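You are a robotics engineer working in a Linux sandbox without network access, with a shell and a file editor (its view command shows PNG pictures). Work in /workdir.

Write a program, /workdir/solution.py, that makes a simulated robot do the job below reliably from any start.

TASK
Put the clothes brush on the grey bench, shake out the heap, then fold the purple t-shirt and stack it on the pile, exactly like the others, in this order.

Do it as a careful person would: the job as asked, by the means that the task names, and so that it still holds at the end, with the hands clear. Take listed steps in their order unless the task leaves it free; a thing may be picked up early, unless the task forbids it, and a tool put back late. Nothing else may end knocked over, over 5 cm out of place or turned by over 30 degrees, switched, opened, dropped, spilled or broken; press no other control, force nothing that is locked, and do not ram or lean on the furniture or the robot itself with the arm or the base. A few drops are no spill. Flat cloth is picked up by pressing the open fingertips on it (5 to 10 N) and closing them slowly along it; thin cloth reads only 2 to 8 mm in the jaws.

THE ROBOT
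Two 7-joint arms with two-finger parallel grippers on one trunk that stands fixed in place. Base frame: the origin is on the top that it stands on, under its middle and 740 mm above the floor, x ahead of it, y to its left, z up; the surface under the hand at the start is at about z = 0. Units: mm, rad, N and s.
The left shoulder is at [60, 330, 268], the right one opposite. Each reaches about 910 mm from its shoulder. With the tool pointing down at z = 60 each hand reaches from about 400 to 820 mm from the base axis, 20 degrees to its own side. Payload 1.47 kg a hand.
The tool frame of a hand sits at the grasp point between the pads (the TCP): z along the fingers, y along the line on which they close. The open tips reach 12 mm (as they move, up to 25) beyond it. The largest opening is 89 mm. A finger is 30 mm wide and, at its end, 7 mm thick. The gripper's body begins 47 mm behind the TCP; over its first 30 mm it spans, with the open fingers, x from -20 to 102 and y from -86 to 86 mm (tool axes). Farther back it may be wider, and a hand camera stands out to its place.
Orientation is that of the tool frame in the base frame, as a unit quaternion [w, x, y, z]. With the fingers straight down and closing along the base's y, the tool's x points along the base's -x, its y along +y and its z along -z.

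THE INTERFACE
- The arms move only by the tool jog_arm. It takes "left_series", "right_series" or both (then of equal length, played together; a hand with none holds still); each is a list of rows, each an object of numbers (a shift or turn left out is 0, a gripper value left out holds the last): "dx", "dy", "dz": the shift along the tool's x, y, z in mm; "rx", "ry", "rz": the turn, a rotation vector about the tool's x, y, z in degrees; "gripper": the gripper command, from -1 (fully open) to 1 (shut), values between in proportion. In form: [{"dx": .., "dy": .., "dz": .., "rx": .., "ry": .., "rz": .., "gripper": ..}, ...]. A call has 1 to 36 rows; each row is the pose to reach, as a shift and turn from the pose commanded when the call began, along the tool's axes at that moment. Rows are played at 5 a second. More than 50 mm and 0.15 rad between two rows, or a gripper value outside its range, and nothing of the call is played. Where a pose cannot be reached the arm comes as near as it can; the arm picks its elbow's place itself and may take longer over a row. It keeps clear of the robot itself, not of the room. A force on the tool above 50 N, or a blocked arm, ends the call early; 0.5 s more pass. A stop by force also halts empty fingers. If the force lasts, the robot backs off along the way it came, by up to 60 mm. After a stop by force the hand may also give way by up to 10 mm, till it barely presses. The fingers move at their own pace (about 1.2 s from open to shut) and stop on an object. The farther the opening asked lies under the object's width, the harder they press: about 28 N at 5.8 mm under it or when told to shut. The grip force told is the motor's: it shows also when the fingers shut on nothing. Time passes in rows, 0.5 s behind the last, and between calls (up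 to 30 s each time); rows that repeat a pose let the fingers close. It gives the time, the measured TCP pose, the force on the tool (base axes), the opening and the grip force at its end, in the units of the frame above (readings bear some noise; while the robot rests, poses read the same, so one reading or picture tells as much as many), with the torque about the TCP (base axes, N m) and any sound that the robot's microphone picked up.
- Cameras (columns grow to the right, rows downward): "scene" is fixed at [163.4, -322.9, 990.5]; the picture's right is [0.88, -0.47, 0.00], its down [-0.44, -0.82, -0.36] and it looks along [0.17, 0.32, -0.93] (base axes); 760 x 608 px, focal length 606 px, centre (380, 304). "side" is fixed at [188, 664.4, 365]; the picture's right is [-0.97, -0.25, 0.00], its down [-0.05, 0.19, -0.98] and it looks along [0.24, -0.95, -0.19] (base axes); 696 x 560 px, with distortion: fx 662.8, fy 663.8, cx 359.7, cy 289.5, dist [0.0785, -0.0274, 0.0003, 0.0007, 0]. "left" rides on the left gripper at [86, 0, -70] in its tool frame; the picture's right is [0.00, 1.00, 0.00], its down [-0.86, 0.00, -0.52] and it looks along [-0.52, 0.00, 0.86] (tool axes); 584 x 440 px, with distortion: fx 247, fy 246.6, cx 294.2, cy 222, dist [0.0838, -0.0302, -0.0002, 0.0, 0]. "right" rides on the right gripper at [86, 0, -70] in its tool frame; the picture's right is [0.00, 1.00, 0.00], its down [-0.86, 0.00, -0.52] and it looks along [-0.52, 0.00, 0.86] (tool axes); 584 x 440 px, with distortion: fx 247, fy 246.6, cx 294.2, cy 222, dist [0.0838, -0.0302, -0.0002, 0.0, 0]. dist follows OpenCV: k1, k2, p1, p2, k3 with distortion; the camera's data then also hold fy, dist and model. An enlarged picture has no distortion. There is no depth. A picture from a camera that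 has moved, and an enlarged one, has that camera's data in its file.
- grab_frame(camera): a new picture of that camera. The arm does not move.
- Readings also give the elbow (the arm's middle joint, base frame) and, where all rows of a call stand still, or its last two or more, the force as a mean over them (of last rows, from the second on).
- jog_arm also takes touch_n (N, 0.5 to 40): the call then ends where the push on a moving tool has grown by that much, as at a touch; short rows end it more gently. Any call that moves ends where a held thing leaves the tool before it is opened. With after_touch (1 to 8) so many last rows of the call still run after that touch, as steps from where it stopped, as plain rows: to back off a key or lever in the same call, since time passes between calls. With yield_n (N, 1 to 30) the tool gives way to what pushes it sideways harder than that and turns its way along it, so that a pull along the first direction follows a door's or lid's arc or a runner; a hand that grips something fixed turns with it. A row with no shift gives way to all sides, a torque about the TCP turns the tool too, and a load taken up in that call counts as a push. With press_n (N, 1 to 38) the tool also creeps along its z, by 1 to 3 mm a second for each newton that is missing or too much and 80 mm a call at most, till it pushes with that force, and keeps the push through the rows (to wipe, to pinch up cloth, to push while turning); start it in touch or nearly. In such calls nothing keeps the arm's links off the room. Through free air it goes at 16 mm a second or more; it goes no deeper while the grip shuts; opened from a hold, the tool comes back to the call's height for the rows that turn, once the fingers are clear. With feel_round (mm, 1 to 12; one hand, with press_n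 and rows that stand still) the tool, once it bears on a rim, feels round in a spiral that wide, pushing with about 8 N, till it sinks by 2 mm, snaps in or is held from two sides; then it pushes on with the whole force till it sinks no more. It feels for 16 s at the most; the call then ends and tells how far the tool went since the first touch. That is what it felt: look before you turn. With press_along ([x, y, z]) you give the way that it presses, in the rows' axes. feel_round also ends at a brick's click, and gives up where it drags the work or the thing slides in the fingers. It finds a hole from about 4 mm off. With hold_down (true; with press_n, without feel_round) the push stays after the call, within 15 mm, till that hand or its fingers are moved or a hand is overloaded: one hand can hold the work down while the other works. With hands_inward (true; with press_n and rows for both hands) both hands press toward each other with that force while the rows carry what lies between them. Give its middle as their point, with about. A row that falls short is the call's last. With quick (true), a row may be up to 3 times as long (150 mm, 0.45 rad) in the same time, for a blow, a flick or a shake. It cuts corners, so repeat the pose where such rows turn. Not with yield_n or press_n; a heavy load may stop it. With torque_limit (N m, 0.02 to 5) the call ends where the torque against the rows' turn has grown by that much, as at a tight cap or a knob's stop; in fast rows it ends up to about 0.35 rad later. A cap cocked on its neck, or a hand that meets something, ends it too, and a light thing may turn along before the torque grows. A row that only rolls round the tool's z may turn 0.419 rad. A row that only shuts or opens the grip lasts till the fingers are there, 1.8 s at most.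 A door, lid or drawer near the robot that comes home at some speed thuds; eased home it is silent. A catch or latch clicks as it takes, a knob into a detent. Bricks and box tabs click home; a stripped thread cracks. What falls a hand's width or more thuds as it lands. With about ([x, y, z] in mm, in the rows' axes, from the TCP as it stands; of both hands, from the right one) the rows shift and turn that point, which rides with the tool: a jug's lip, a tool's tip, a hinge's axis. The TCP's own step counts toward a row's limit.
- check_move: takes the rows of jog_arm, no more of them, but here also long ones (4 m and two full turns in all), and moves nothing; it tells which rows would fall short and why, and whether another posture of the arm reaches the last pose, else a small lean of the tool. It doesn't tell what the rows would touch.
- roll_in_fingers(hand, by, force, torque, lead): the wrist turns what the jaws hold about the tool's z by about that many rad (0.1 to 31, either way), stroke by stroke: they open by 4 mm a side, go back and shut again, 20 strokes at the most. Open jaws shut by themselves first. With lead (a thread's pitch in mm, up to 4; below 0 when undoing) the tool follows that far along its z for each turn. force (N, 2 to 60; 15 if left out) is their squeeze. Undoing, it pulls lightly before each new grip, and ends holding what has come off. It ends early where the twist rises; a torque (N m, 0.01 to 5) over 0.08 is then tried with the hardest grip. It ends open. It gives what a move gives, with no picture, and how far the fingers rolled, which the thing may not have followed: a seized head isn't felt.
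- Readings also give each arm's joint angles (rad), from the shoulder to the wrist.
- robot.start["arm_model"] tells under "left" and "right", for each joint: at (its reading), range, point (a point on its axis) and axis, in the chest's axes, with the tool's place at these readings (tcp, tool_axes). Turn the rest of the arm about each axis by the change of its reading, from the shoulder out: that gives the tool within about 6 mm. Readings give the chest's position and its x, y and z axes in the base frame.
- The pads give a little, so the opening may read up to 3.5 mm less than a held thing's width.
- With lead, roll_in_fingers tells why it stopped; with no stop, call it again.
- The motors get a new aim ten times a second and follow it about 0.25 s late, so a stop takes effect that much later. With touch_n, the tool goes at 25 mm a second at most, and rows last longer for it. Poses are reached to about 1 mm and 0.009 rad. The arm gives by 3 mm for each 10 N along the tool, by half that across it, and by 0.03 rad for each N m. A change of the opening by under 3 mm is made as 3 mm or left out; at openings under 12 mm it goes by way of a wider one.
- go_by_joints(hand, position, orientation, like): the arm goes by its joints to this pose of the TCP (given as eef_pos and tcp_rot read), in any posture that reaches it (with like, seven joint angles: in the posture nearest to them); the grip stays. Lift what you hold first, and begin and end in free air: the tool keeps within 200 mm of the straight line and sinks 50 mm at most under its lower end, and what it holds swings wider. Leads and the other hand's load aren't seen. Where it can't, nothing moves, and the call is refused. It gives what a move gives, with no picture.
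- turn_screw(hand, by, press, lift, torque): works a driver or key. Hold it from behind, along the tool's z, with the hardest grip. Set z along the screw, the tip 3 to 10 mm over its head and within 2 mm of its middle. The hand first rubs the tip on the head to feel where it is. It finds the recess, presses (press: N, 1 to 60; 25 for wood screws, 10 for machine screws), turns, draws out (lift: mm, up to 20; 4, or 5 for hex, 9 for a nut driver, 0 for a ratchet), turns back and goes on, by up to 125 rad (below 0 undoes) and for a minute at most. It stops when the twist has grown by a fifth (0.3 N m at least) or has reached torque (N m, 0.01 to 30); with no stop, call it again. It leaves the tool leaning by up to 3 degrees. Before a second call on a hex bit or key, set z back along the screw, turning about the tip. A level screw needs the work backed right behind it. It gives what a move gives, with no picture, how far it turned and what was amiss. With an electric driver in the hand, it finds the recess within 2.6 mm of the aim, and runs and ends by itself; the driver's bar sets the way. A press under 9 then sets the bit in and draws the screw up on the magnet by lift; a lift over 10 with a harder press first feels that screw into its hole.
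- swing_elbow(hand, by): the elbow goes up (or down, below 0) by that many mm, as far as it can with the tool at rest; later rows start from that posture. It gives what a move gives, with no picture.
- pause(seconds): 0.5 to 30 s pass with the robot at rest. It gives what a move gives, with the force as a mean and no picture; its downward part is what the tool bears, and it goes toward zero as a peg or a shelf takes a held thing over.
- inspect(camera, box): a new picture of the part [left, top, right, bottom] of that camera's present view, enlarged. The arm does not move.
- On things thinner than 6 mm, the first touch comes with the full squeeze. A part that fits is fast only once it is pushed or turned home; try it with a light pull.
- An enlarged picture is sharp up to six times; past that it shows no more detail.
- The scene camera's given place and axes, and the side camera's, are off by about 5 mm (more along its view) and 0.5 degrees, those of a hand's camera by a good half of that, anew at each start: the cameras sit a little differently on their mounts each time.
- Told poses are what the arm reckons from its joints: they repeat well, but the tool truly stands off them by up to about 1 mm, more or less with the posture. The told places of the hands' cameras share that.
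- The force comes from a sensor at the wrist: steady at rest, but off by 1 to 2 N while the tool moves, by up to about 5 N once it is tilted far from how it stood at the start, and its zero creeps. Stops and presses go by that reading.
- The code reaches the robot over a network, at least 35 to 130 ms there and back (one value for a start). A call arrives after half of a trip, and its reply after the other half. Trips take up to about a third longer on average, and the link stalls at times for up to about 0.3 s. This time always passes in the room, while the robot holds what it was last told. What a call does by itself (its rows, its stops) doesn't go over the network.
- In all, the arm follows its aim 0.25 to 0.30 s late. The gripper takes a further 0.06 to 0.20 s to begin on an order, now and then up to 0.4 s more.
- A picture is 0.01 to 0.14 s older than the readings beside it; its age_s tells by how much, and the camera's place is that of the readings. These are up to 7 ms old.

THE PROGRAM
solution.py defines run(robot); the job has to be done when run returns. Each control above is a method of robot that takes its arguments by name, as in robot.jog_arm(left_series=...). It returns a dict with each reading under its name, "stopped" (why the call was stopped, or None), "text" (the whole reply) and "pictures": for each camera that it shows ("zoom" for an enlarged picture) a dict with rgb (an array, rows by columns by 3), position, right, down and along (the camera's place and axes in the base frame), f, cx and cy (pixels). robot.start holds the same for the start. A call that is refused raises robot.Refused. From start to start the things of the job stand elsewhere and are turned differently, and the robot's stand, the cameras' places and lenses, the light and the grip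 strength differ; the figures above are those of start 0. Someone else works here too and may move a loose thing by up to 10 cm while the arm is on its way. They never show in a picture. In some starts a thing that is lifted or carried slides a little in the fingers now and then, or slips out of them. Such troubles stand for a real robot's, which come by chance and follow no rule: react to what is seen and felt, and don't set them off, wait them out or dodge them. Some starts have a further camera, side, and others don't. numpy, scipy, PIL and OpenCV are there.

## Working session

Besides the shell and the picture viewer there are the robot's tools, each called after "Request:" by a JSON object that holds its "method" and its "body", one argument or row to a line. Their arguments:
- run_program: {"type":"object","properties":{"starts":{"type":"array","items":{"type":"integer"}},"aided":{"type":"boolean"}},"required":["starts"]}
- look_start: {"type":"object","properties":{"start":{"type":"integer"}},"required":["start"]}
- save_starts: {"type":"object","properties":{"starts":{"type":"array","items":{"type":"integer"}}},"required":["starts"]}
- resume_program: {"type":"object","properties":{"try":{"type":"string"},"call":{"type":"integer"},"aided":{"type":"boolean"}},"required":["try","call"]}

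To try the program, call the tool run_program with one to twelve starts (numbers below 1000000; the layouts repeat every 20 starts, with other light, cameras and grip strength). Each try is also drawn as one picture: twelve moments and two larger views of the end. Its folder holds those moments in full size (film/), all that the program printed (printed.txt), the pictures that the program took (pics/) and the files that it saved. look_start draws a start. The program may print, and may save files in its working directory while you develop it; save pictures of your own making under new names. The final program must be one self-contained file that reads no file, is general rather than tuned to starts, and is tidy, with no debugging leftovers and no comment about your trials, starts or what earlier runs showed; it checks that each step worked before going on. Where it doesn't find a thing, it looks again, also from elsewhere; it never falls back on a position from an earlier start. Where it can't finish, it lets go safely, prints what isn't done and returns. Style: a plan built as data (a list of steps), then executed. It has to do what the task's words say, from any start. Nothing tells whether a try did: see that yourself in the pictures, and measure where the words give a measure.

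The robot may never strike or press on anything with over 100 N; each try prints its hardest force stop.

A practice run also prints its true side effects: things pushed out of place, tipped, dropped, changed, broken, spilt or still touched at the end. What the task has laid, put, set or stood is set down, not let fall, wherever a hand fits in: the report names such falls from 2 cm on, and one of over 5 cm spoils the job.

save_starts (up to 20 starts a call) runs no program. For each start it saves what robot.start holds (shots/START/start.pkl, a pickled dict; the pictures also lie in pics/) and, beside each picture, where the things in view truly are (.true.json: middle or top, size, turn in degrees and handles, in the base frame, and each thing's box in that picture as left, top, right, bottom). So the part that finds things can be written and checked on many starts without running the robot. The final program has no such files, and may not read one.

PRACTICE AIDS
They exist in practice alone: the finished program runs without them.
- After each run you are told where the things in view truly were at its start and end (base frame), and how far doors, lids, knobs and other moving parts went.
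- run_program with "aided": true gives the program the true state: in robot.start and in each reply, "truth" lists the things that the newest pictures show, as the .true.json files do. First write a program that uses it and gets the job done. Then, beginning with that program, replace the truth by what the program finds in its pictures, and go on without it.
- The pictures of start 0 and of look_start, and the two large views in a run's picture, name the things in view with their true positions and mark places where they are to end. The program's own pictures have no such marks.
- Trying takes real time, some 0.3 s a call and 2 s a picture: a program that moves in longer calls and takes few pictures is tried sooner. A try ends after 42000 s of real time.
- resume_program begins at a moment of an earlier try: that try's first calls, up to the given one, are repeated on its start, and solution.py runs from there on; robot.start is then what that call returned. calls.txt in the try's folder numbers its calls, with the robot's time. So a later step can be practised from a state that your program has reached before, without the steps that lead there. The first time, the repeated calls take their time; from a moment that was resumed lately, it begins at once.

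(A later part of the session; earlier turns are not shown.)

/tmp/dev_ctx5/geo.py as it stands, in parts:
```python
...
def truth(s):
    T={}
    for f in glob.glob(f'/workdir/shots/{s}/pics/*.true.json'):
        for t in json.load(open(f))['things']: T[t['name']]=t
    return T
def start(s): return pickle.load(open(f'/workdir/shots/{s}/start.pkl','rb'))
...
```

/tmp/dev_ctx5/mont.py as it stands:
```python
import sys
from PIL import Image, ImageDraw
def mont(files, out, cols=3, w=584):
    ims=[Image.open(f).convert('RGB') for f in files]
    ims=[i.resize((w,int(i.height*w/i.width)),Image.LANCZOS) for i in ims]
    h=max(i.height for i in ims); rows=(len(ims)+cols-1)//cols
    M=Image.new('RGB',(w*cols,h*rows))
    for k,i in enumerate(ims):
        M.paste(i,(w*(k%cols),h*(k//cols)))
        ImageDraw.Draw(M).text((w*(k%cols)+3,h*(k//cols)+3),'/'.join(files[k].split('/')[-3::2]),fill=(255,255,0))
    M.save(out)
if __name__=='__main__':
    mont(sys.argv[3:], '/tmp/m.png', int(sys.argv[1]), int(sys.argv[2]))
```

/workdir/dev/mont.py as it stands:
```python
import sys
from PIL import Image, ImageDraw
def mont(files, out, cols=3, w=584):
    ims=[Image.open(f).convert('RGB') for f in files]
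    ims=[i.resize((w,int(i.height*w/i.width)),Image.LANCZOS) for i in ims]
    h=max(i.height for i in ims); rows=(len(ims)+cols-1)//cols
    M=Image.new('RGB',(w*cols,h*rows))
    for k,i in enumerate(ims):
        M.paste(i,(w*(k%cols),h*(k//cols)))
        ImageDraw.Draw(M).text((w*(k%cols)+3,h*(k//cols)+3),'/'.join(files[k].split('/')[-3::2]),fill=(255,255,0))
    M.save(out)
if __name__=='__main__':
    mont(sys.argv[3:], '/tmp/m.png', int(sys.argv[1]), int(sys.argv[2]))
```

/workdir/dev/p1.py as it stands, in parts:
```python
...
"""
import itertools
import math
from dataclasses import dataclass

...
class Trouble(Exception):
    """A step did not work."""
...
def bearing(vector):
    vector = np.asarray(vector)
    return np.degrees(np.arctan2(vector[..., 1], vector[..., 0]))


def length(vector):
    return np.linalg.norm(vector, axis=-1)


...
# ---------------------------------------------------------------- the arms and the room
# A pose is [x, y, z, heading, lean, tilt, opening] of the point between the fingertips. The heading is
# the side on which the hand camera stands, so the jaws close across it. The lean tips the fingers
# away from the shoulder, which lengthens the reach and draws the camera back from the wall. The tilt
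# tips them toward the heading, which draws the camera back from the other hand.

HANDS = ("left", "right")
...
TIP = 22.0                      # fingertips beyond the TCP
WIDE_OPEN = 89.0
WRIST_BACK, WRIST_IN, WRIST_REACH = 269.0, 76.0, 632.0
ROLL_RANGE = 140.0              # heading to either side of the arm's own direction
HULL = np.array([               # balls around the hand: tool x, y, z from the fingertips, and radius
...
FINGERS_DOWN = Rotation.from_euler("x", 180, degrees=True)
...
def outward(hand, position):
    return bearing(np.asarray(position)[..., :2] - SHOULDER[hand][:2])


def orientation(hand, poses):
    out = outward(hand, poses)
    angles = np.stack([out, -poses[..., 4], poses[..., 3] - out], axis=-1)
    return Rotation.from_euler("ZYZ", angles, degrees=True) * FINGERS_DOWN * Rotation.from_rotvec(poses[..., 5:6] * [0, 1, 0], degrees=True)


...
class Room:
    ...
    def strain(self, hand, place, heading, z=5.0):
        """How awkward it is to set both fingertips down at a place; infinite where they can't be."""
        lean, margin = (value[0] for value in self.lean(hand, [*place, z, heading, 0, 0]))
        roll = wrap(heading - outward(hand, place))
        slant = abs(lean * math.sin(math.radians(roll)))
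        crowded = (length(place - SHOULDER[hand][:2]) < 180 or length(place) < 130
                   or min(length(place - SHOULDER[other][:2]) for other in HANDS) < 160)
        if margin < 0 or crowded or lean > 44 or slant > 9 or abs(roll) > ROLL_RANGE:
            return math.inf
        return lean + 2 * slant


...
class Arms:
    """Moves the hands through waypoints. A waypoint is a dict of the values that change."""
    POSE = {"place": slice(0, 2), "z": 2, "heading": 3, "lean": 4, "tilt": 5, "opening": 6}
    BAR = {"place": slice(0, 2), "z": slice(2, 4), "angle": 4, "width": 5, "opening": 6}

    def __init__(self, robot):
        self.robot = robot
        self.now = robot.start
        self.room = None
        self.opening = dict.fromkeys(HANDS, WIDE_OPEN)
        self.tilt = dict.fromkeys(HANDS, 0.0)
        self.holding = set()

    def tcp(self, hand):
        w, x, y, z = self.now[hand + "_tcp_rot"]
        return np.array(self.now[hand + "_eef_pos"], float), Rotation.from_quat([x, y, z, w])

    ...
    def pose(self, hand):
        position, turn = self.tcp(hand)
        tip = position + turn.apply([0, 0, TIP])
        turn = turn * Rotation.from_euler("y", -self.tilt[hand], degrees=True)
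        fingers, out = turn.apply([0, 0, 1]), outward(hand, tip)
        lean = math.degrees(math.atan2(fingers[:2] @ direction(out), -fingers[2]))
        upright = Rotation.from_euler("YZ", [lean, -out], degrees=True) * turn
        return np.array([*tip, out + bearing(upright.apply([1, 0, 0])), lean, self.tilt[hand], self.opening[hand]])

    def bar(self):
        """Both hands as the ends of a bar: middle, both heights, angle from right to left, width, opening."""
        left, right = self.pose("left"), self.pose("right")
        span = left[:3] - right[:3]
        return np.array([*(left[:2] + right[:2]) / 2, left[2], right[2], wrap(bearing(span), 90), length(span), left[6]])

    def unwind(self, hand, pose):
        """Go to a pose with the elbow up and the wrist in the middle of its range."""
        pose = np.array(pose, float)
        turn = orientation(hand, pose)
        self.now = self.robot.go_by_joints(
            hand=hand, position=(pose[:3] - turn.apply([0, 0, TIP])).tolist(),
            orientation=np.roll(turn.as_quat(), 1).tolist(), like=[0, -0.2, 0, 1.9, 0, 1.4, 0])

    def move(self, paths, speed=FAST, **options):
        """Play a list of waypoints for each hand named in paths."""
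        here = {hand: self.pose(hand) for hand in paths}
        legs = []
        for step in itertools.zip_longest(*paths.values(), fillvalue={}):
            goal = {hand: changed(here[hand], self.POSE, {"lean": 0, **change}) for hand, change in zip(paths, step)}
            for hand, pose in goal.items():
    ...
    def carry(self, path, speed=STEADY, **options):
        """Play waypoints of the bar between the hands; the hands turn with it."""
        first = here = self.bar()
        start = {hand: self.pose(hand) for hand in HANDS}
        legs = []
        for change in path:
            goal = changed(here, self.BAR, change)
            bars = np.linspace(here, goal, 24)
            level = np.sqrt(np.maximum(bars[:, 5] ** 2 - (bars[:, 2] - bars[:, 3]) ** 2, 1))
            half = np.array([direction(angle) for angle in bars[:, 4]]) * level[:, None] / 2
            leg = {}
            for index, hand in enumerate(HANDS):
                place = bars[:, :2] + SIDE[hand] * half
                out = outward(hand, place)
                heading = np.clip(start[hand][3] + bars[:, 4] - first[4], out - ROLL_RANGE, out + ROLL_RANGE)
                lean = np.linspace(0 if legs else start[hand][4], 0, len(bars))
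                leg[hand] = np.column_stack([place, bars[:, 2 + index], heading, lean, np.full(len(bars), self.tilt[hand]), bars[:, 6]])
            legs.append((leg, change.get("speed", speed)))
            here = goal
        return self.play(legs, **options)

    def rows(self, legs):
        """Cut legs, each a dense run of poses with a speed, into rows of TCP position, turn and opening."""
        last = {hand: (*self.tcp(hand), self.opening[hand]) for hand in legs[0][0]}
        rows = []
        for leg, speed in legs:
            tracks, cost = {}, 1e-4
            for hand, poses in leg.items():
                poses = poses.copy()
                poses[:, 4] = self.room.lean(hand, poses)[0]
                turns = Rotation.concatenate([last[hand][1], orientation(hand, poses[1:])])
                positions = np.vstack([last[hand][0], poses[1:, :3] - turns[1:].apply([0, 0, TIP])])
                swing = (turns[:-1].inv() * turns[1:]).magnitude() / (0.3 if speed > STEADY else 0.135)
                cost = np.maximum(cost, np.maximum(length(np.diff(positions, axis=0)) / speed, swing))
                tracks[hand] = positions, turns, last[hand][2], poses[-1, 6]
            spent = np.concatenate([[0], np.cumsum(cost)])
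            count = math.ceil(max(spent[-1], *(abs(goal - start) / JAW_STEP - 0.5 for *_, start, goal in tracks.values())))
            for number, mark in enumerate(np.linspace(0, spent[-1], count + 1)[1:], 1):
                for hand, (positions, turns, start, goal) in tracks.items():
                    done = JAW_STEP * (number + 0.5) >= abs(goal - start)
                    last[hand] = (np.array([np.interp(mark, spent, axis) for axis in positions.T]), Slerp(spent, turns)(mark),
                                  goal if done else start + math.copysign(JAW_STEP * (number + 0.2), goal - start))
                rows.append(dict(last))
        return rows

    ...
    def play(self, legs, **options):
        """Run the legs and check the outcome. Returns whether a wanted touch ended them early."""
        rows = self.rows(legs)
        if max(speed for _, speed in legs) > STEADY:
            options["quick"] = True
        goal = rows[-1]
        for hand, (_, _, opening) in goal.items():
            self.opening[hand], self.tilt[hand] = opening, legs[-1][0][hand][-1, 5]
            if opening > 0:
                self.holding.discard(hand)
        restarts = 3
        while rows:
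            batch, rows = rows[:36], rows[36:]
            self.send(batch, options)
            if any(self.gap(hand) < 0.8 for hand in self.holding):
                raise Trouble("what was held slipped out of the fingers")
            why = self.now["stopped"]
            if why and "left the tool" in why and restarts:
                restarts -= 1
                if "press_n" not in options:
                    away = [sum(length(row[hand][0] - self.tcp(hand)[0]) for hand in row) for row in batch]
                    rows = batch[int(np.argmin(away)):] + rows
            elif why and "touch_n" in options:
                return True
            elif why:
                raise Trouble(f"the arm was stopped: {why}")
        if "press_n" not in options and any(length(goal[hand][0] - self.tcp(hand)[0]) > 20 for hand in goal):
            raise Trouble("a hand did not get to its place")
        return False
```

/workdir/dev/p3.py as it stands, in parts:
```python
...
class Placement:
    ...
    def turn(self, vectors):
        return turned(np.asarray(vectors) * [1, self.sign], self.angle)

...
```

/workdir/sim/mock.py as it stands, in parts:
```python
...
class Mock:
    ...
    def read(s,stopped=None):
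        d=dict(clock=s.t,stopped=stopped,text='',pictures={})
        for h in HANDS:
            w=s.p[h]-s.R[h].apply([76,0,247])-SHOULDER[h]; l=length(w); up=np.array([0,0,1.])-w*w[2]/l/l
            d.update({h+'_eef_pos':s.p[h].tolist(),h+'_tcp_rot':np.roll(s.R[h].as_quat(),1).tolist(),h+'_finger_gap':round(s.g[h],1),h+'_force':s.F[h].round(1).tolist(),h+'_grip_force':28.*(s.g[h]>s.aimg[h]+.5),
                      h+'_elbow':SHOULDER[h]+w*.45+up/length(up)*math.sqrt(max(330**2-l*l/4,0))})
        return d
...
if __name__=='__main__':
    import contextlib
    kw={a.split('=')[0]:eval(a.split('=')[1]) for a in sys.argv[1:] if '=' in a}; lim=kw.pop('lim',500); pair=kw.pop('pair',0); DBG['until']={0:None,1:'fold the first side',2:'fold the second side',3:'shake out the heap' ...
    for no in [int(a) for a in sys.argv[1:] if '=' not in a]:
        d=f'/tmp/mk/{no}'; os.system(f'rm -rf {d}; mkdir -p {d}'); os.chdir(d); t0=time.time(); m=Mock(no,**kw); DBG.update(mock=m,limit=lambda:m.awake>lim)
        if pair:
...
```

```bash
cd /workdir; ls shots/4/pics runs/010_start4 | head -60; python3 dev/mont.py 2 760 shots/4/pics/*scene.png shots/8/pics/*scene.png shots/7/pics/*scene.png shots/19/pics/*scene.png
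```

```text
runs/010_start4:
calls.txt
d01.png
d02.png
d03.png
d04.png
film
film.png
log.txt
pics
printed.txt
s01.jpg
s02.jpg
s03.jpg
s04.jpg
solution.py

shots/4/pics:
000_left.json
000_left.png
000_left.true.json
000_right.json
000_right.png
000_right.true.json
000_scene.json
000_scene.png
000_scene.true.json
000_side.json
000_side.png
000_side.true.json
```

View /tmp/m.png

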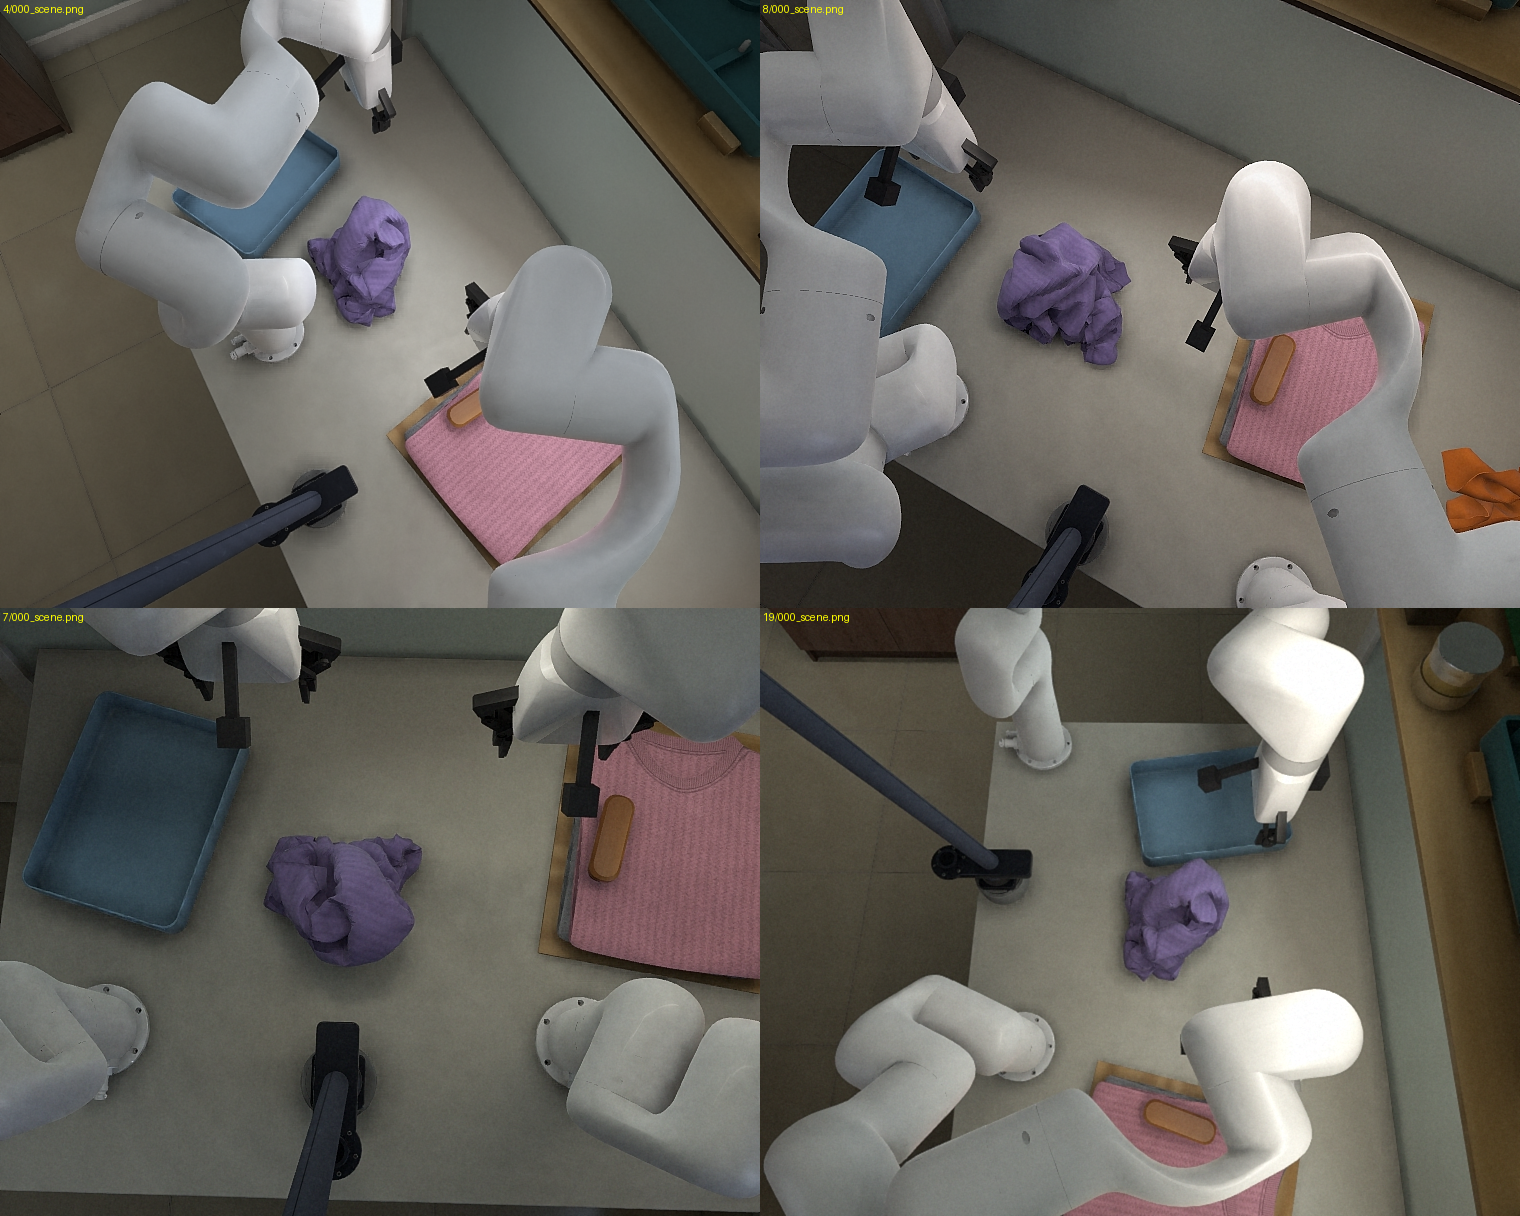

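```bash
cd /workdir; tail -42 runs/010_start4/log.txt | cut -c1-260; tail -12 runs/010_start4/calls.txt | cut -c1-300; python3 - <<'E'
import sys; sys.path.insert(0,'dev'); import geo
for n,t in geo.truth(4).items(): print(n,{k:v for k,v in t.items() if k in('top','centre','size','yaw')})
E
```

```text
  50.8   jog 10 {touch_n: 6}  | l [133, 753, 16, 24, 0] gap 44.8 g0.0 F[0.2, 0.2, -0.2]
  52.7   jog 6 {}  | l [133, 753, 16, 24, 0] gap 2.8 g24.9 F[0.2, 0.1, -0.1]
  59.2   jog 29 {}  | l [356, 10, 231, 11, -1] gap 2.8 g25.3 F[0.2, 0.1, -2.7]
  61.3   jog 7 {}  | l [357, 9, 79, 11, 0] gap 2.8 g25.1 F[0.7, 0.3, 1.0]
  63.4   jog 13 {touch_n: 2} stopped in row 7 (left hand): the force on the tool changed by as much as was asked; the commanded pose now lies on the row's line, as far along as the tool got | l [356, 9, 63, 11, 1] gap 2.8 g25.6 F[-0.3, 0.3, -1.3]
  66.4   jog 11 {}  | l [357, 8, 170, 11, 0] gap 44.8 g0.0 F[0.2, 0.2, -0.1]
  66.4 ===== shake out the heap real 2 min
  70.2   jog 8 {quick: True}  | l [413, 677, 341, 0, 22] gap 88.8 g0.1 F[0.1, 0.2, 0.0] | r [392, 287, 339, 0, 22] gap 88.8 g0.0 F[-0.2, 0.3, 0.1]
  70.2 SHOT 1 see_shirt
  73.7   jog 8 {quick: True}  | r [300, -387, 311, -13, 0] gap 88.8 g0.1 F[-0.5, -0.3, 0.5]
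  73.7 > pinch ({left: ([278.5, 515.4], 27.5)}) {top: 10}
  76.3   jog 6 {quick: True}  | l [278, 515, 15, 27, 0] gap 59.6 g0.0 F[0.0, 0.1, 0.0]
  79.6   jog 7 {press_n: 6}  | l [278, 515, 6, 27, 0] gap 0.0 g22.9 F[0.3, 0.2, 0.1]
  83.5   jog 7 {quick: True}  | l [278, 515, 10, 27, 0] gap 60.0 g0.1 F[0.0, 0.1, 0.0]
  87.4   jog 7 {press_n: 9}  | l [278, 516, 2, 27, 0] gap 0.0 g22.2 F[-1.4, 0.1, 9.0]
  87.4 !!!!! shake out the heap Trouble('the fingers caught no cloth')
  88.3   jog 1 {}  | l [278, 516, 2, 27, 0] gap 0.0 g21.7 F[-1.3, 0.2, 8.9]
  89.8   jog 4 {touch_n: 4}  | l [277, 516, 17, 27, 0] gap 0.0 g22.2 F[0.1, 0.2, 0.1]
  92.7   jog 11 {}  | l [277, 516, 221, 27, 0] gap 59.6 g0.2 F[-0.1, 0.4, 0.2]
  92.7 ===== shake out the heap real 4 min
  96.1   jog 8 {quick: True}  | l [410, 678, 338, 0, 22] gap 88.8 g0.0 F[0.2, 0.2, 0.2] | r [394, 285, 343, 0, 22] gap 88.8 g0.1 F[-0.4, 0.2, 0.2]
  96.1 SHOT 2 see_shirt
 100.4   jog 8 {quick: True}  | r [301, -387, 307, -13, 0] gap 88.8 g0.1 F[0.0, 0.5, 0.4]
 100.4 > pinch ({left: ([274.1, 514.3], 30.0)}) {top: 10}
 103.1   jog 6 {quick: True}  | l [273, 515, 15, 30, 0] gap 59.6 g0.1 F[-0.1, 0.1, 0.2]
 106.4   jog 7 {press_n: 6}  | l [274, 515, 2, 30, 0] gap 0.0 g22.8 F[-0.1, 0.0, 0.7]
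 109.7   jog 7 {quick: True}  | l [273, 514, 10, 30, 0] gap 60.0 g0.0 F[-0.1, 0.3, -0.2]
 113.3   jog 7 {press_n: 9}  | l [274, 516, 2, 30, 0] gap 0.0 g20.1 F[-1.7, 0.7, 9.1]
 113.3 !!!!! shake out the heap Trouble('the fingers caught no cloth')
 114.2   jog 1 {}  | l [274, 516, 2, 30, 0] gap 0.0 g20.5 F[-1.7, 0.6, 9.2]
 115.8   jog 4 {touch_n: 4}  | l [273, 515, 17, 30, 0] gap 0.0 g20.0 F[0.1, 0.2, 0.3]
 119.7   jog 11 {}  | l [273, 515, 220, 30, 0] gap 60.4 g0.0 F[0.2, 0.1, -0.2]
 119.7 ===== shake out the heap real 6 min
 123.3   jog 8 {quick: True}  | l [411, 679, 339, 0, 22] gap 88.8 g0.0 F[0.0, 0.1, 0.3] | r [394, 285, 340, 0, 22] gap 88.8 g0.0 F[-0.1, 0.0, 0.2]
 123.3 SHOT 3 see_shirt
 127.7   jog 8 {quick: True} stopped in row 7 (right hand): the arm was blocked (forearm on something outside); the commanded pose is now the measured one | r [335, -133, 328, -8, 1] gap 88.8 g0.0 F[0.9, -2.4, -1.6]
 127.7 !!!!! shake out the heap Trouble('the arm was stopped: stopped in row 7 (right hand): the arm was blocked (forearm on something outside); the commanded pose is now the measured one')
 127.7 ===== shake out the heap real 6 min
 131.1   jog 6 {quick: True}  | l [410, 678, 340, 0, 22] gap 88.8 g0.0 F[0.2, 0.1, 0.2] | r [393, 286, 341, 0, 22] gap 88.8 g0.2 F[-0.5, 0.0, 0.4]
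 131.1 SHOT 4 see_shirt
 134.3   jog 8 {quick: True} stopped in row 7 (right hand): the force on the tool passed its limit at 64 N (the readings are from after the stop); the commanded pose is now the measured one | r [337, -132, 322, -8, 0] gap 88.8 g0.1 F[-0.4, -0.2, 0.2]
 134.3 !!!!! shake out the heap Trouble('the arm was stopped: stopped in row 7 (right hand): the force on the tool passed its limit at 64 N (the readings are from after the stop); the commanded pose is now the measured one')
58 123.3 s jog_arm
59 123.5 s grab_frame
60 123.7 s grab_frame
61 124.0 s grab_frame
62 124.2 s grab_frame
63 127.7 s jog_arm
64 131.1 s jog_arm
65 131.2 s grab_frame
66 131.4 s grab_frame
67 131.7 s grab_frame
68 131.9 s grab_frame
69 134.3 s jog_arm
clothes brush {'centre': [336.0, 6.0, 59.0], 'size': [126.0, 42.0, 30.0], 'yaw': 4.0}
grey bench {'top': [295.0, 147.0, 0.0], 'size': [1380.0, 780.0], 'yaw': -90.0}
purple t-shirt {'centre': [287.0, 356.0, 54.0]}
folded pink t-shirt {'centre': [376.0, -88.0, 34.0], 'size': [286.0, 372.0, 20.0], 'yaw': -79.0}
laundry tray {'centre': [181.0, 650.0, 25.0], 'size': [310.0, 230.0, 50.0], 'yaw': -156.0}
folded grey t-shirt {'centre': [389.0, -74.0, 14.0], 'size': [286.0, 372.0, 20.0], 'yaw': -81.0}
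shirt board {'centre': [382.0, -83.0, 3.0], 'size': [320.0, 390.0, 5.0], 'yaw': -80.0}
```

View /workdir/runs/010_start4/film.png

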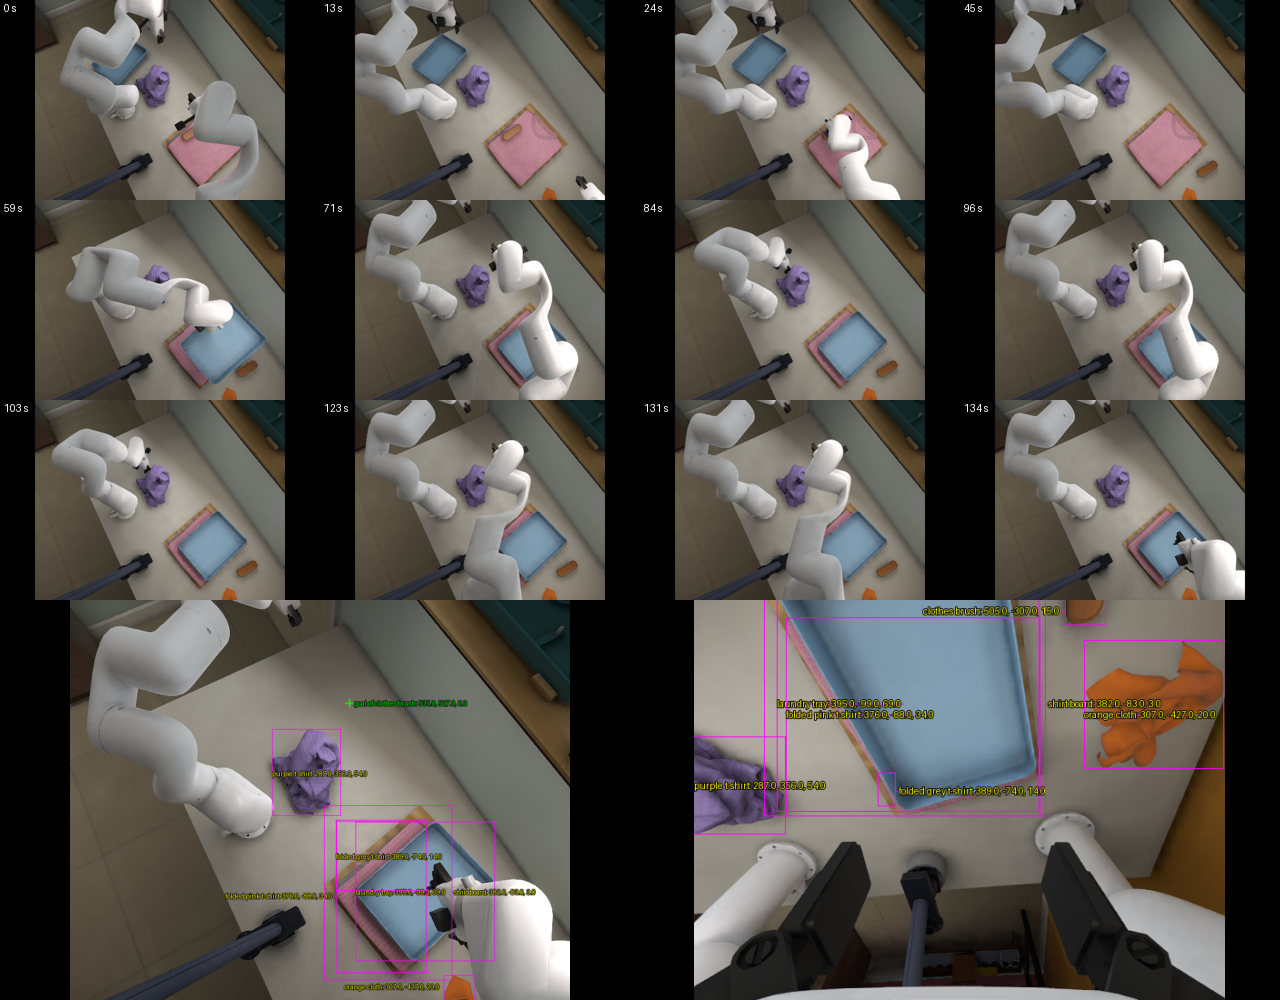

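```bash
cd /workdir
cp -r dev dev_v1; cat dev/kin.py; python3 - <<'E'
import sys; sys.path.insert(0,'dev'); import geo
S=geo.start(0); m=S['arm_model']['right']
print(m if not isinstance(m,dict) else {k:v for k,v in m.items()})
for s in range(20):
    T=geo.truth(s); t=[v for n,v in T.items() if 'tray' in n]; b=[v for n,v in T.items() if 'bench' in n][0]
    print(s,b['top'][:2],t and (t[0]['centre'][:2],t[0]['yaw']))
E
cat dev/e5.py | head -50
```

```text
class Arm:
    def __init__(s, model, chest):
        s.at = np.array(model['at']); s.range = np.array(model['range'])
        s.pt = np.array(model['point']) + chest; s.ax = np.array([unit(a) for a in model['axis']])
        s.tcp = np.array(model['tcp']) + chest
        s.R0 = Rot.from_matrix(np.array(model['tool_axes']).T).as_matrix()
    def fk(s, q):
        R, t = np.eye(3), np.zeros(3); P = np.empty((7, 3)); A = np.empty((7, 3))
        M = Rot.from_rotvec(s.ax * (np.asarray(q) - s.at)[:, None]).as_matrix()
        for i in range(7):
            P[i] = R @ s.pt[i] + t; A[i] = R @ s.ax[i]
            R = R @ M[i]; t = P[i] - R @ s.pt[i]
        return R @ s.tcp + t, R @ s.R0, P, A
    def ik(s, p, R, q, n=30):
        q = np.array(q, float)
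        for _ in range(n):
            c, C, P, A = s.fk(q)
            e = np.r_[(p - c) / 300., Rot.from_matrix(R @ C.T).as_rotvec()]
            if np.abs(e).max() < 1e-3: break
            J = np.vstack([np.cross(A, c - P).T / 300., A.T])
            d = J.T @ np.linalg.solve(J @ J.T + 1e-3 * np.eye(6), e)
            q = np.clip(q + d * min(1, .3 / np.abs(d).max()), s.range[:, 0], s.range[:, 1])
        return q, np.abs(e).max()
{'at': [1.25384, -0.82694, -0.69412, 2.20086, -0.48712, 1.62979, -2.43247], 'range': [[-3.05433, 3.05433], [-2.02458, 2.05949], [-3.05433, 3.05433], [-0.05236, 3.15905], [-3.05433, 3.05433], [-1.65806, 3.10669], [-3.05433, 3.05433]], 'point': [[60.0, -330.0, 0.0], [60.0, -330.0, 0.0], [-7.2, -534.9, 198.4], [33.2, -519.4, 228.1], [313.4, -326.9, 316.2], [313.4, -326.9, 316.2], [370.8, -277.2, 219.2]], 'axis': [[0.0, 0.0, 1.0], [-0.9502, 0.3117, 0.0], [-0.2294, -0.6992, 0.6771], [-0.5953, 0.6512, 0.4707], [0.7574, 0.6504, 0.058], [-0.6516, 0.7585, 0.0039], [-0.0033, 0.0023, -1.0]], 'slides': [False, False, False, False, False, False, False], 'tcp': [370.3, -276.8, 69.4], 'tool_axes': [[-1.0, -0.0006, 0.0033], [-0.0006, 1.0, 0.0023], [-0.0033, 0.0023, -1.0]]}
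0 [345.0, -253.0] ([478.0, 282.0], -161.0)
1 [345.0, -253.0] ([401.0, 203.0], 177.0)
2 [345.0, -203.0] ([402.0, 306.0], -153.0)
3 [295.0, -153.0] ([343.0, 330.0], 168.0)
4 [295.0, 147.0] ([181.0, 650.0], -156.0)
5 [295.0, 147.0] ([196.0, 656.0], 177.0)
6 [295.0, -153.0] ([443.0, 338.0], 171.0)
7 [245.0, -203.0] ([372.0, 302.0], 164.0)
8 [345.0, -3.0] ([259.0, 565.0], 176.0)
9 [295.0, 147.0] ([194.0, 644.0], -177.0)
10 [295.0, -203.0] ([318.0, 335.0], 175.0)
11 [295.0, 147.0] ([203.0, 674.0], -171.0)
12 [295.0, -303.0] ([325.0, 215.0], 166.0)
13 [345.0, -103.0] ([367.0, 392.0], -169.0)
14 [295.0, -253.0] []
15 [295.0, -103.0] ([418.0, 451.0], -168.0)
16 [295.0, 147.0] []
17 [345.0, -153.0] ([409.0, 368.0], 153.0)
18 [295.0, -203.0] ([437.0, 322.0], -172.0)
19 [345.0, -303.0] ([423.0, 168.0], -171.0)
import re
def thing(r, name): return [t for t in r['truth'] if name in t['name']][0]
def radial(h, p): return math.degrees(math.atan2(p[1] - SG[h] * 330, p[0] - 60))
def need_tilt(h, p, reach=625):
    r = math.hypot(p[0] - 60, p[1] - SG[h] * 330)
    for t in range(0, 91, 3):
        a = math.radians(t)
        if math.hypot(r - 247 * math.sin(a) - 76 * math.cos(a), p[2] - 268 + 247 * math.cos(a) - 76 * math.sin(a)) < reach: return t
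    return 75
def pose(h, p, heading, tilt=None):
    t = need_tilt(h, p) if tilt is None else tilt; r = radial(h, p)
    return np.array(p, float), tool(r, t) @ tool(r).T @ tool(heading)
def run(robot):
    b = Bot(robot); S = robot.start
    log('wall', time.time())
    for h in ('left', 'right'):
        b.last = robot.go_by_joints(hand=h, position=[380., SG[h] * 330., 400.], orientation=R2q(tool(0, 20)), like=[0, -0.2, 0, 1.9, 0, 1.4, 0]); b.log('joints')
    b.move(left=([380, 330, 400], tool(0, 40)), right=([380, -330, 400], tool(0, 40)))
    T = {t['name']: t for r in (S, robot.grab_frame(camera='left'), robot.grab_frame(camera='right')) for t in r['truth']}
    b.move(left=([380, 330, 350], tool(0)), right=([380, -330, 350], tool(0)))
    def check(tag, **paths):
        a = {}
        for h, path in paths.items():
            p0, R0 = b.pos(h), b.rot(h)
            a[h + '_series'] = [dict(zip(('dx','dy','dz','rx','ry','rz'), map(float, [*(R0.T @ (p - p0)), *np.degrees(Rot.from_matrix(R0.T @ R).as_rotvec())]))) for p, R in path]
        t = time.time()
        try: x = robot.check_move(**a)['text']
        except Exception as e: x = 'ERR ' + str(e)
        log(tag, '%.1fs' % (time.time() - t), x.replace('would fall short', '').replace('no clear posture reaches the last pose from here', 'ncp')[:330])
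    pl = T['folded pink t-shirt']; c = np.array(pl['centre'][:2]); yaw = pl['yaw'] + 90; yaw = (yaw + 90) % 180 - 90
    u = np.array([math.cos(math.radians(yaw)), math.sin(math.radians(yaw))]); v = np.array([-u[1], u[0]])
    log('pile', c, yaw)
    for off in ((0, 0), (20, 60), (30, 120), (40, 200)):
        for hl, hr in ((0, 0), (-90, 0), (-90, 90)):
            P = {h: [pose(h, [400, c[1] + 400 + SG[h] * 125, 420], hd)] + [pose(h, [*(c + off + SG[h] * 125 * v + s * u), z], yaw + hd) for s, z in ((170, 400), (60, 290), (-60, 170), (-120, 110), (-165, 70))] for h, hd in (('left', hl), ('right', hr))}
            check(f'T1 {off} {hl} {hr}', **P)
    if abs(c[1] + 523) < 3:
        for y in range(-400, 501, 100):
            for hd in (0, -60 if y < 330 else 60):
                check(f'L y{y} hd{hd} x=400-15i', left=[pose('left', [400 - 15 * i, y, 25], hd) for i in range(1, 21)], right=[pose('right', [350, -650, 330], -45)] * 20)
    if abs(c[1] + 88) < 3:
        for y in (-100, 50, 200, 300, 390, 470):
            for near in ('left', 'right'):
                for hn, hf in ((0, 0), (90, 90), (90, 0), (0, 90)):
                    far = other(near); sg = lambda h: 1 if y > SG[h] * 330 else -1
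                    check(f'NF y{y} near={near} {hn} {hf} xn=400-25i', **{near: [pose(near, [400 - 25 * i, y, 25], hn * sg(near)) for i in range(1, 10)], far: [pose(far, [656 - 25 * i, y, 25], hf * sg(far)) for i in range(1, 10)]})
    log('wall', time.time())
```

```bash
cd /workdir/dev; python3 - <<'E'
import re
s=open('p1.py').read()
def rep(a,b,n=1):
    global s
    assert s.count(a)>=1,a
    s=s.replace(a,b)
rep('''import itertools
import math
''','''import contextlib
import itertools
import math
''')
rep('''# A pose is [x, y, z, heading, lean, tilt, opening] of the point between the fingertips. The heading is
# the side on which the hand camera stands, so the jaws close across it. The lean tips the fingers
# away from the shoulder, which lengthens the reach and draws the camera back from the wall. The tilt
# tips them toward the heading, which draws the camera back from the other hand.
''','''# A pose is [x, y, z, heading, lean, tilt, slant, opening] of the point between the fingertips. The
# heading is the side on which the hand camera stands, so the jaws close across it. The lean tips the
# fingers away from the shoulder, which lengthens the reach and draws the camera back from the wall.
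# The tilt tips them toward the heading. The slant tips them to its left, and so lowers the right one.
''')
rep('''WIDE_OPEN = 89.0
''','''FINGER = 7.0                    # thick, at its end
FINGER_REACH = ([15, 30, 45, 60, 75, 89], [24.7, 24.6, 23.1, 20.6, 16.9, 12.0])     # opening, tips beyond the TCP
WIDE_OPEN = 89.0
UPRIGHT = {"tilt": 0, "slant": 0}
''')
rep('ROLL_RANGE = 140.0 ','ROLL_RANGE = 150.0 ')
rep('''    return Rotation.from_euler("ZYZ", angles, degrees=True) * FINGERS_DOWN * Rotation.from_rotvec(poses[..., 5:6] * [0, 1, 0], degrees=True)
''','''    return Rotation.from_euler("ZYZ", angles, degrees=True) * FINGERS_DOWN * tipped(poses[..., 5:7])


def tipped(tilt_and_slant):
    return Rotation.from_euler("XY", np.asarray(tilt_and_slant)[..., ::-1], degrees=True)
''')
rep('''[*place, z, heading, 0, 0]))''','''[*place, z, heading, 0, 0, 0]))''')
rep('''"tilt": 5, "opening": 6}''','''"tilt": 5, "slant": 6, "opening": 7}''')
rep('''"width": 5, "opening": 6}''','''"width": 5, "slant": 6, "opening": 7}''')
rep('''        self.tilt = dict.fromkeys(HANDS, 0.0)
''','''        self.tilt_and_slant = dict.fromkeys(HANDS, (0.0, 0.0))
''')
rep('''        turn = turn * Rotation.from_euler("y", -self.tilt[hand], degrees=True)
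''','''        turn = turn * tipped(self.tilt_and_slant[hand]).inv()
''')
rep('''        return np.array([*tip, out + bearing(upright.apply([1, 0, 0])), lean, self.tilt[hand], self.opening[hand]])''',
'''        heading = out + bearing(upright.apply([1, 0, 0]))
        return np.array([*tip, heading, lean, *self.tilt_and_slant[hand], self.opening[hand]])''')
rep('''angle from right to left, width, opening."""''','''angle from right to left, width, slant, opening."""''')
rep('''length(span), left[6]])''','''length(span), *left[6:]])''')
rep('''            orientation=np.roll(turn.as_quat(), 1).tolist(), like=[0, -0.2, 0, 1.9, 0, 1.4, 0])
''','''            orientation=np.roll(turn.as_quat(), 1).tolist(),
            like=[math.radians(outward(hand, pose)), -0.2, 0, 1.9, 0, 1.4, 0])

    def keep_elbow_up(self, hand):
        """The elbow creeps sideways from move to move, and would meet the wall in the end."""
        if abs(self.now[hand + "_joint angles"][2]) > 0.7:
            self.unwind(hand, self.pose(hand))
''')
rep('''                leg[hand] = np.column_stack([place, bars[:, 2 + index], heading, lean, np.full(len(bars), self.tilt[hand]), bars[:, 6]])''',
'''                leg[hand] = np.column_stack([place, bars[:, 2 + index], heading, lean, np.full(len(bars), start[hand][5]), bars[:, 6:]])''')
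rep('''last[hand][2], poses[-1, 6]''','''last[hand][2], poses[-1, 7]''')
rep('''self.opening[hand], self.tilt[hand] = opening, legs[-1][0][hand][-1, 5]''','''self.opening[hand], self.tilt_and_slant[hand] = opening, legs[-1][0][hand][-1, 5:7]''')
rep('''            elif why:
                raise Trouble(f"the arm was stopped: {why}")
        if "press_n" not in options and any(length(goal[hand][0] - self.tcp(hand)[0]) > 20 for hand in goal):
            raise Trouble("a hand did not get to its place")
        return False''','''            elif why:
                raise Trouble(f"the arm was stopped: {why}")
            elif rows:
                rows.insert(0, batch[-1])
            if not why and "press_n" not in options and any(length(batch[-1][hand][0] - self.tcp(hand)[0]) > 30 for hand in goal):
                raise Trouble("a hand did not get to its place")
        return False''')
open('p1.py','w').write(s)
E
python3 - <<'E'
import sys; sys.path.insert(0,'/workdir/dev'); import geo
print([k for k in geo.start(0)])
E
cd /workdir; grep -h -B3 "did not get" runs/010*/log.txt | cut -c1-250; grep -h -B2 "Refused" runs/010*/log.txt | cut -c1-250; grep -h "left the tool" runs/010*/log.txt | cut -c1-330
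```

```text
['stopped', 'text', 'clock', 'left_eef_pos', 'left_tcp_rot', 'left_force', 'left_torque', 'left_finger_gap', 'left_grip_force', 'left_joint angles', 'left_elbow', 'right_eef_pos', 'right_tcp_rot', 'right_force', 'right_torque', 'right_finger_gap', 'right_grip_force', 'right_joint angles', 'right_elbow', 'chest position', 'chest axes', 'pictures', 'arm_model']
 207.0   jog 15 {}  | l [659, 326, 501, 90, 64] gap 5.3 g4.3 F[0.3, -1.5, -0.3] | r [659, -279, 501, 90, 64] gap 4.3 g27.6 F[-0.3, 2.6, -0.4]
 207.0 > lay ([657.5, 23.8], [240.0, 23.8], 407.5, 14) 
 214.4   jog 28 {}  | l [251, 327, 14, 90, 0] gap 5.0 g3.2 F[0.7, -1.7, 1.0] | r [241, -280, 14, 90, 0] gap 4.3 g27.9 F[1.4, 2.0, 2.1]
 214.4 !!!!! fold the first side Trouble('a hand did not get to its place')
--
 398.4   jog 7 {press_n: 6}  | l [278, -23, 13, -88, 0] gap 5.3 g27.6 F[-0.3, 0.8, 6.5] | r [283, -233, 12, -88, 0] gap 6.3 g22.8 F[-0.1, 0.7, 6.2]
 398.4 > lay_packet ([247.7, -471.3], -4.5, 85.5, 44.0) 
 401.5   jog 28 {}  | l [331, -75, 423, -89, 0] gap 5.0 g28.2 F[0.0, 0.1, 0.1] | r [345, -298, 426, -89, 0] gap 5.9 g21.7 F[-0.3, 0.3, -0.7]
 401.5 !!!!! stack the shirt on the pile Trouble('a hand did not get to its place')
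--
 463.0 ===== fold the hem under real 108 min
 463.0 > pinch ({left: ([252.2, 185.3], 2.9), right: ([417.0, 193.7], 2.9)}) {top: 12}
 467.2   jog 7 {quick: True}  | l [254, 185, 81, 3, 0] gap 59.6 g0.0 F[-0.6, -0.7, -0.7] | r [414, 195, 74, 3, 0] gap 59.6 g0.0 F[0.4, 0.9, -0.3]
 467.2 !!!!! fold the hem under Trouble('a hand did not get to its place')
--
 646.5 ===== fold the hem under real 142 min
 646.5 > pinch ({left: ([400.0, 246.6], -0.0), right: ([247.5, 246.7], -0.0)}) {top: 12}
 650.8   jog 7 {quick: True}  | l [399, 248, 37, 0, 0] gap 60.1 g0.1 F[-0.6, -0.3, -0.6] | r [246, 246, 37, 0, 0] gap 60.1 g0.0 F[0.5, 0.4, 0.0]
 650.8 !!!!! fold the hem under Trouble('a hand did not get to its place')
--
 423.8 SHOT 21 see_packet
 423.8 > pinch ({left: ([212.9, -403.5], -99.8), right: ([172.9, -634.9], -99.8)}) {top: 68.0}
 427.8   jog 13 {quick: True}  | l [218, -312, 172, -86, 2] gap 60.1 g0.1 F[0.6, 0.1, -0.3] | r [184, -625, 176, -95, 1] gap 59.6 g0.1 F[-0.3, 0.2, 0.2]
 427.8 !!!!! stack the shirt on the pile Trouble('a hand did not get to its place')
--
 369.5 SHOT 17 see_packet
 369.5 > pinch ({left: ([223.1, -425.2], -73.1), right: ([268.7, -575.2], -73.1)}) {top: 68.0}
 372.6   jog 13 {quick: True}  | l [223, -329, 173, -62, -2] gap 60.1 g0.1 F[0.0, 0.1, 0.8] | r [268, -576, 157, -73, 0] gap 60.3 g0.0 F[0.0, 0.6, 0.0]
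 372.6 !!!!! stack the shirt on the pile Trouble('a hand did not get to its place')
--
 524.5 SHOT 29 hang
 524.5 > lay ([563.1, -355.9], [208.8, -447.5], [390.0, 390.0], 72.0) 
 529.2   jog 25 {}  | l [187, -335, 72, -76, 0] gap 4.4 g27.7 F[-0.6, 0.0, 0.0] | r [238, -558, 72, -75, 0] gap 6.8 g19.7 F[0.4, 0.1, 0.2]
 529.2 !!!!! stack the shirt on the pile Trouble('a hand did not get to its place')
--
 281.3 ===== fold the hem under real 55 min
 281.3 > pinch ({left: ([277.7, 260.2], 1.6), right: ([390.8, 263.4], 16.6)}) {top: 12}
 284.4   jog 7 {quick: True}  | l [297, 379, 189, 1, -2] gap 59.5 g0.0 F[-0.1, 0.1, -0.4] | r [374, 215, 160, 12, 5] gap 60.2 g0.1 F[-0.1, 0.1, 0.0]
 284.4 !!!!! fold the hem under Trouble('a hand did not get to its place')
--
 532.5 ===== fold the hem under real 107 min
 532.5 > pinch ({left: ([272.3, 254.8], 0.5), right: ([372.7, 255.8], 15.5)}) {top: 12}
 536.1   jog 7 {quick: True}  | l [286, 336, 162, 0, -2] gap 60.5 g0.1 F[-0.1, -0.7, 0.0] | r [371, 256, 105, 16, 0] gap 59.5 g0.0 F[-0.1, -0.2, 0.1]
 536.1 !!!!! fold the hem under Trouble('a hand did not get to its place')
--
 807.3 ===== shake out the heap real 151 min
 809.8   jog 8 {quick: True}  | l [465, 503, 340, 0, 22] gap 89.0 g0.0 F[0.0, -0.3, -0.8] | r [455, 134, 342, 0, 22] gap 89.0 g0.0 F[-1.0, -0.9, 0.6]
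 811.9   jog 4 {quick: True}  | l [465, 502, 339, 0, 0] gap 89.0 g0.1 F[-0.2, -0.3, -0.4] | r [455, 133, 341, 0, 14] gap 89.0 g0.0 F[-0.5, -0.7, 0.3]
 811.9 !!!!! shake out the heap Trouble('a hand did not get to its place')
 300.4 > shake_and_trail (840, 300) 
 301.4   jog 36 {quick: True}  | l [448, -8, 31, -41, 0] gap 6.7 g16.9 F[0.4, -0.3, -0.5]
 301.4 !!!!! shake out the heap Refused('row 1 steps farther than a row can; nothing moved')
 403.5   jog 7 {} stopped in row 7 (right hand): the held thing left the tool; the commanded pose is now the measured one | l [332, -75, 149, -89, 0] gap 5.0 g27.7 F[-0.1, 0.4, 0.3]
  68.5   jog 29 {} stopped in row 5 (right hand): the held thing left the tool; the commanded pose is now the measured one | r [455, 210, 124, 8, 0] gap 0.0 g19.0 F[0.0, 0.0, 0.5]
 321.3   jog 22 {touch_n: 4} stopped in row 5 (right hand): the held thing left the tool; the commanded pose is now the measured one | l [304, 45, 107, 6, -1] gap 6.4 g20.2 F[0.1, -0.6, -0.5]
 758.8   jog 4 {touch_n: 4} stopped in row 4 (left hand): the held thing left the tool; the commanded pose is now the measured one | l [437, 214, 12, -30, 0] gap 0.0 g8.9 F[0.1, -0.6, -0.5]
```

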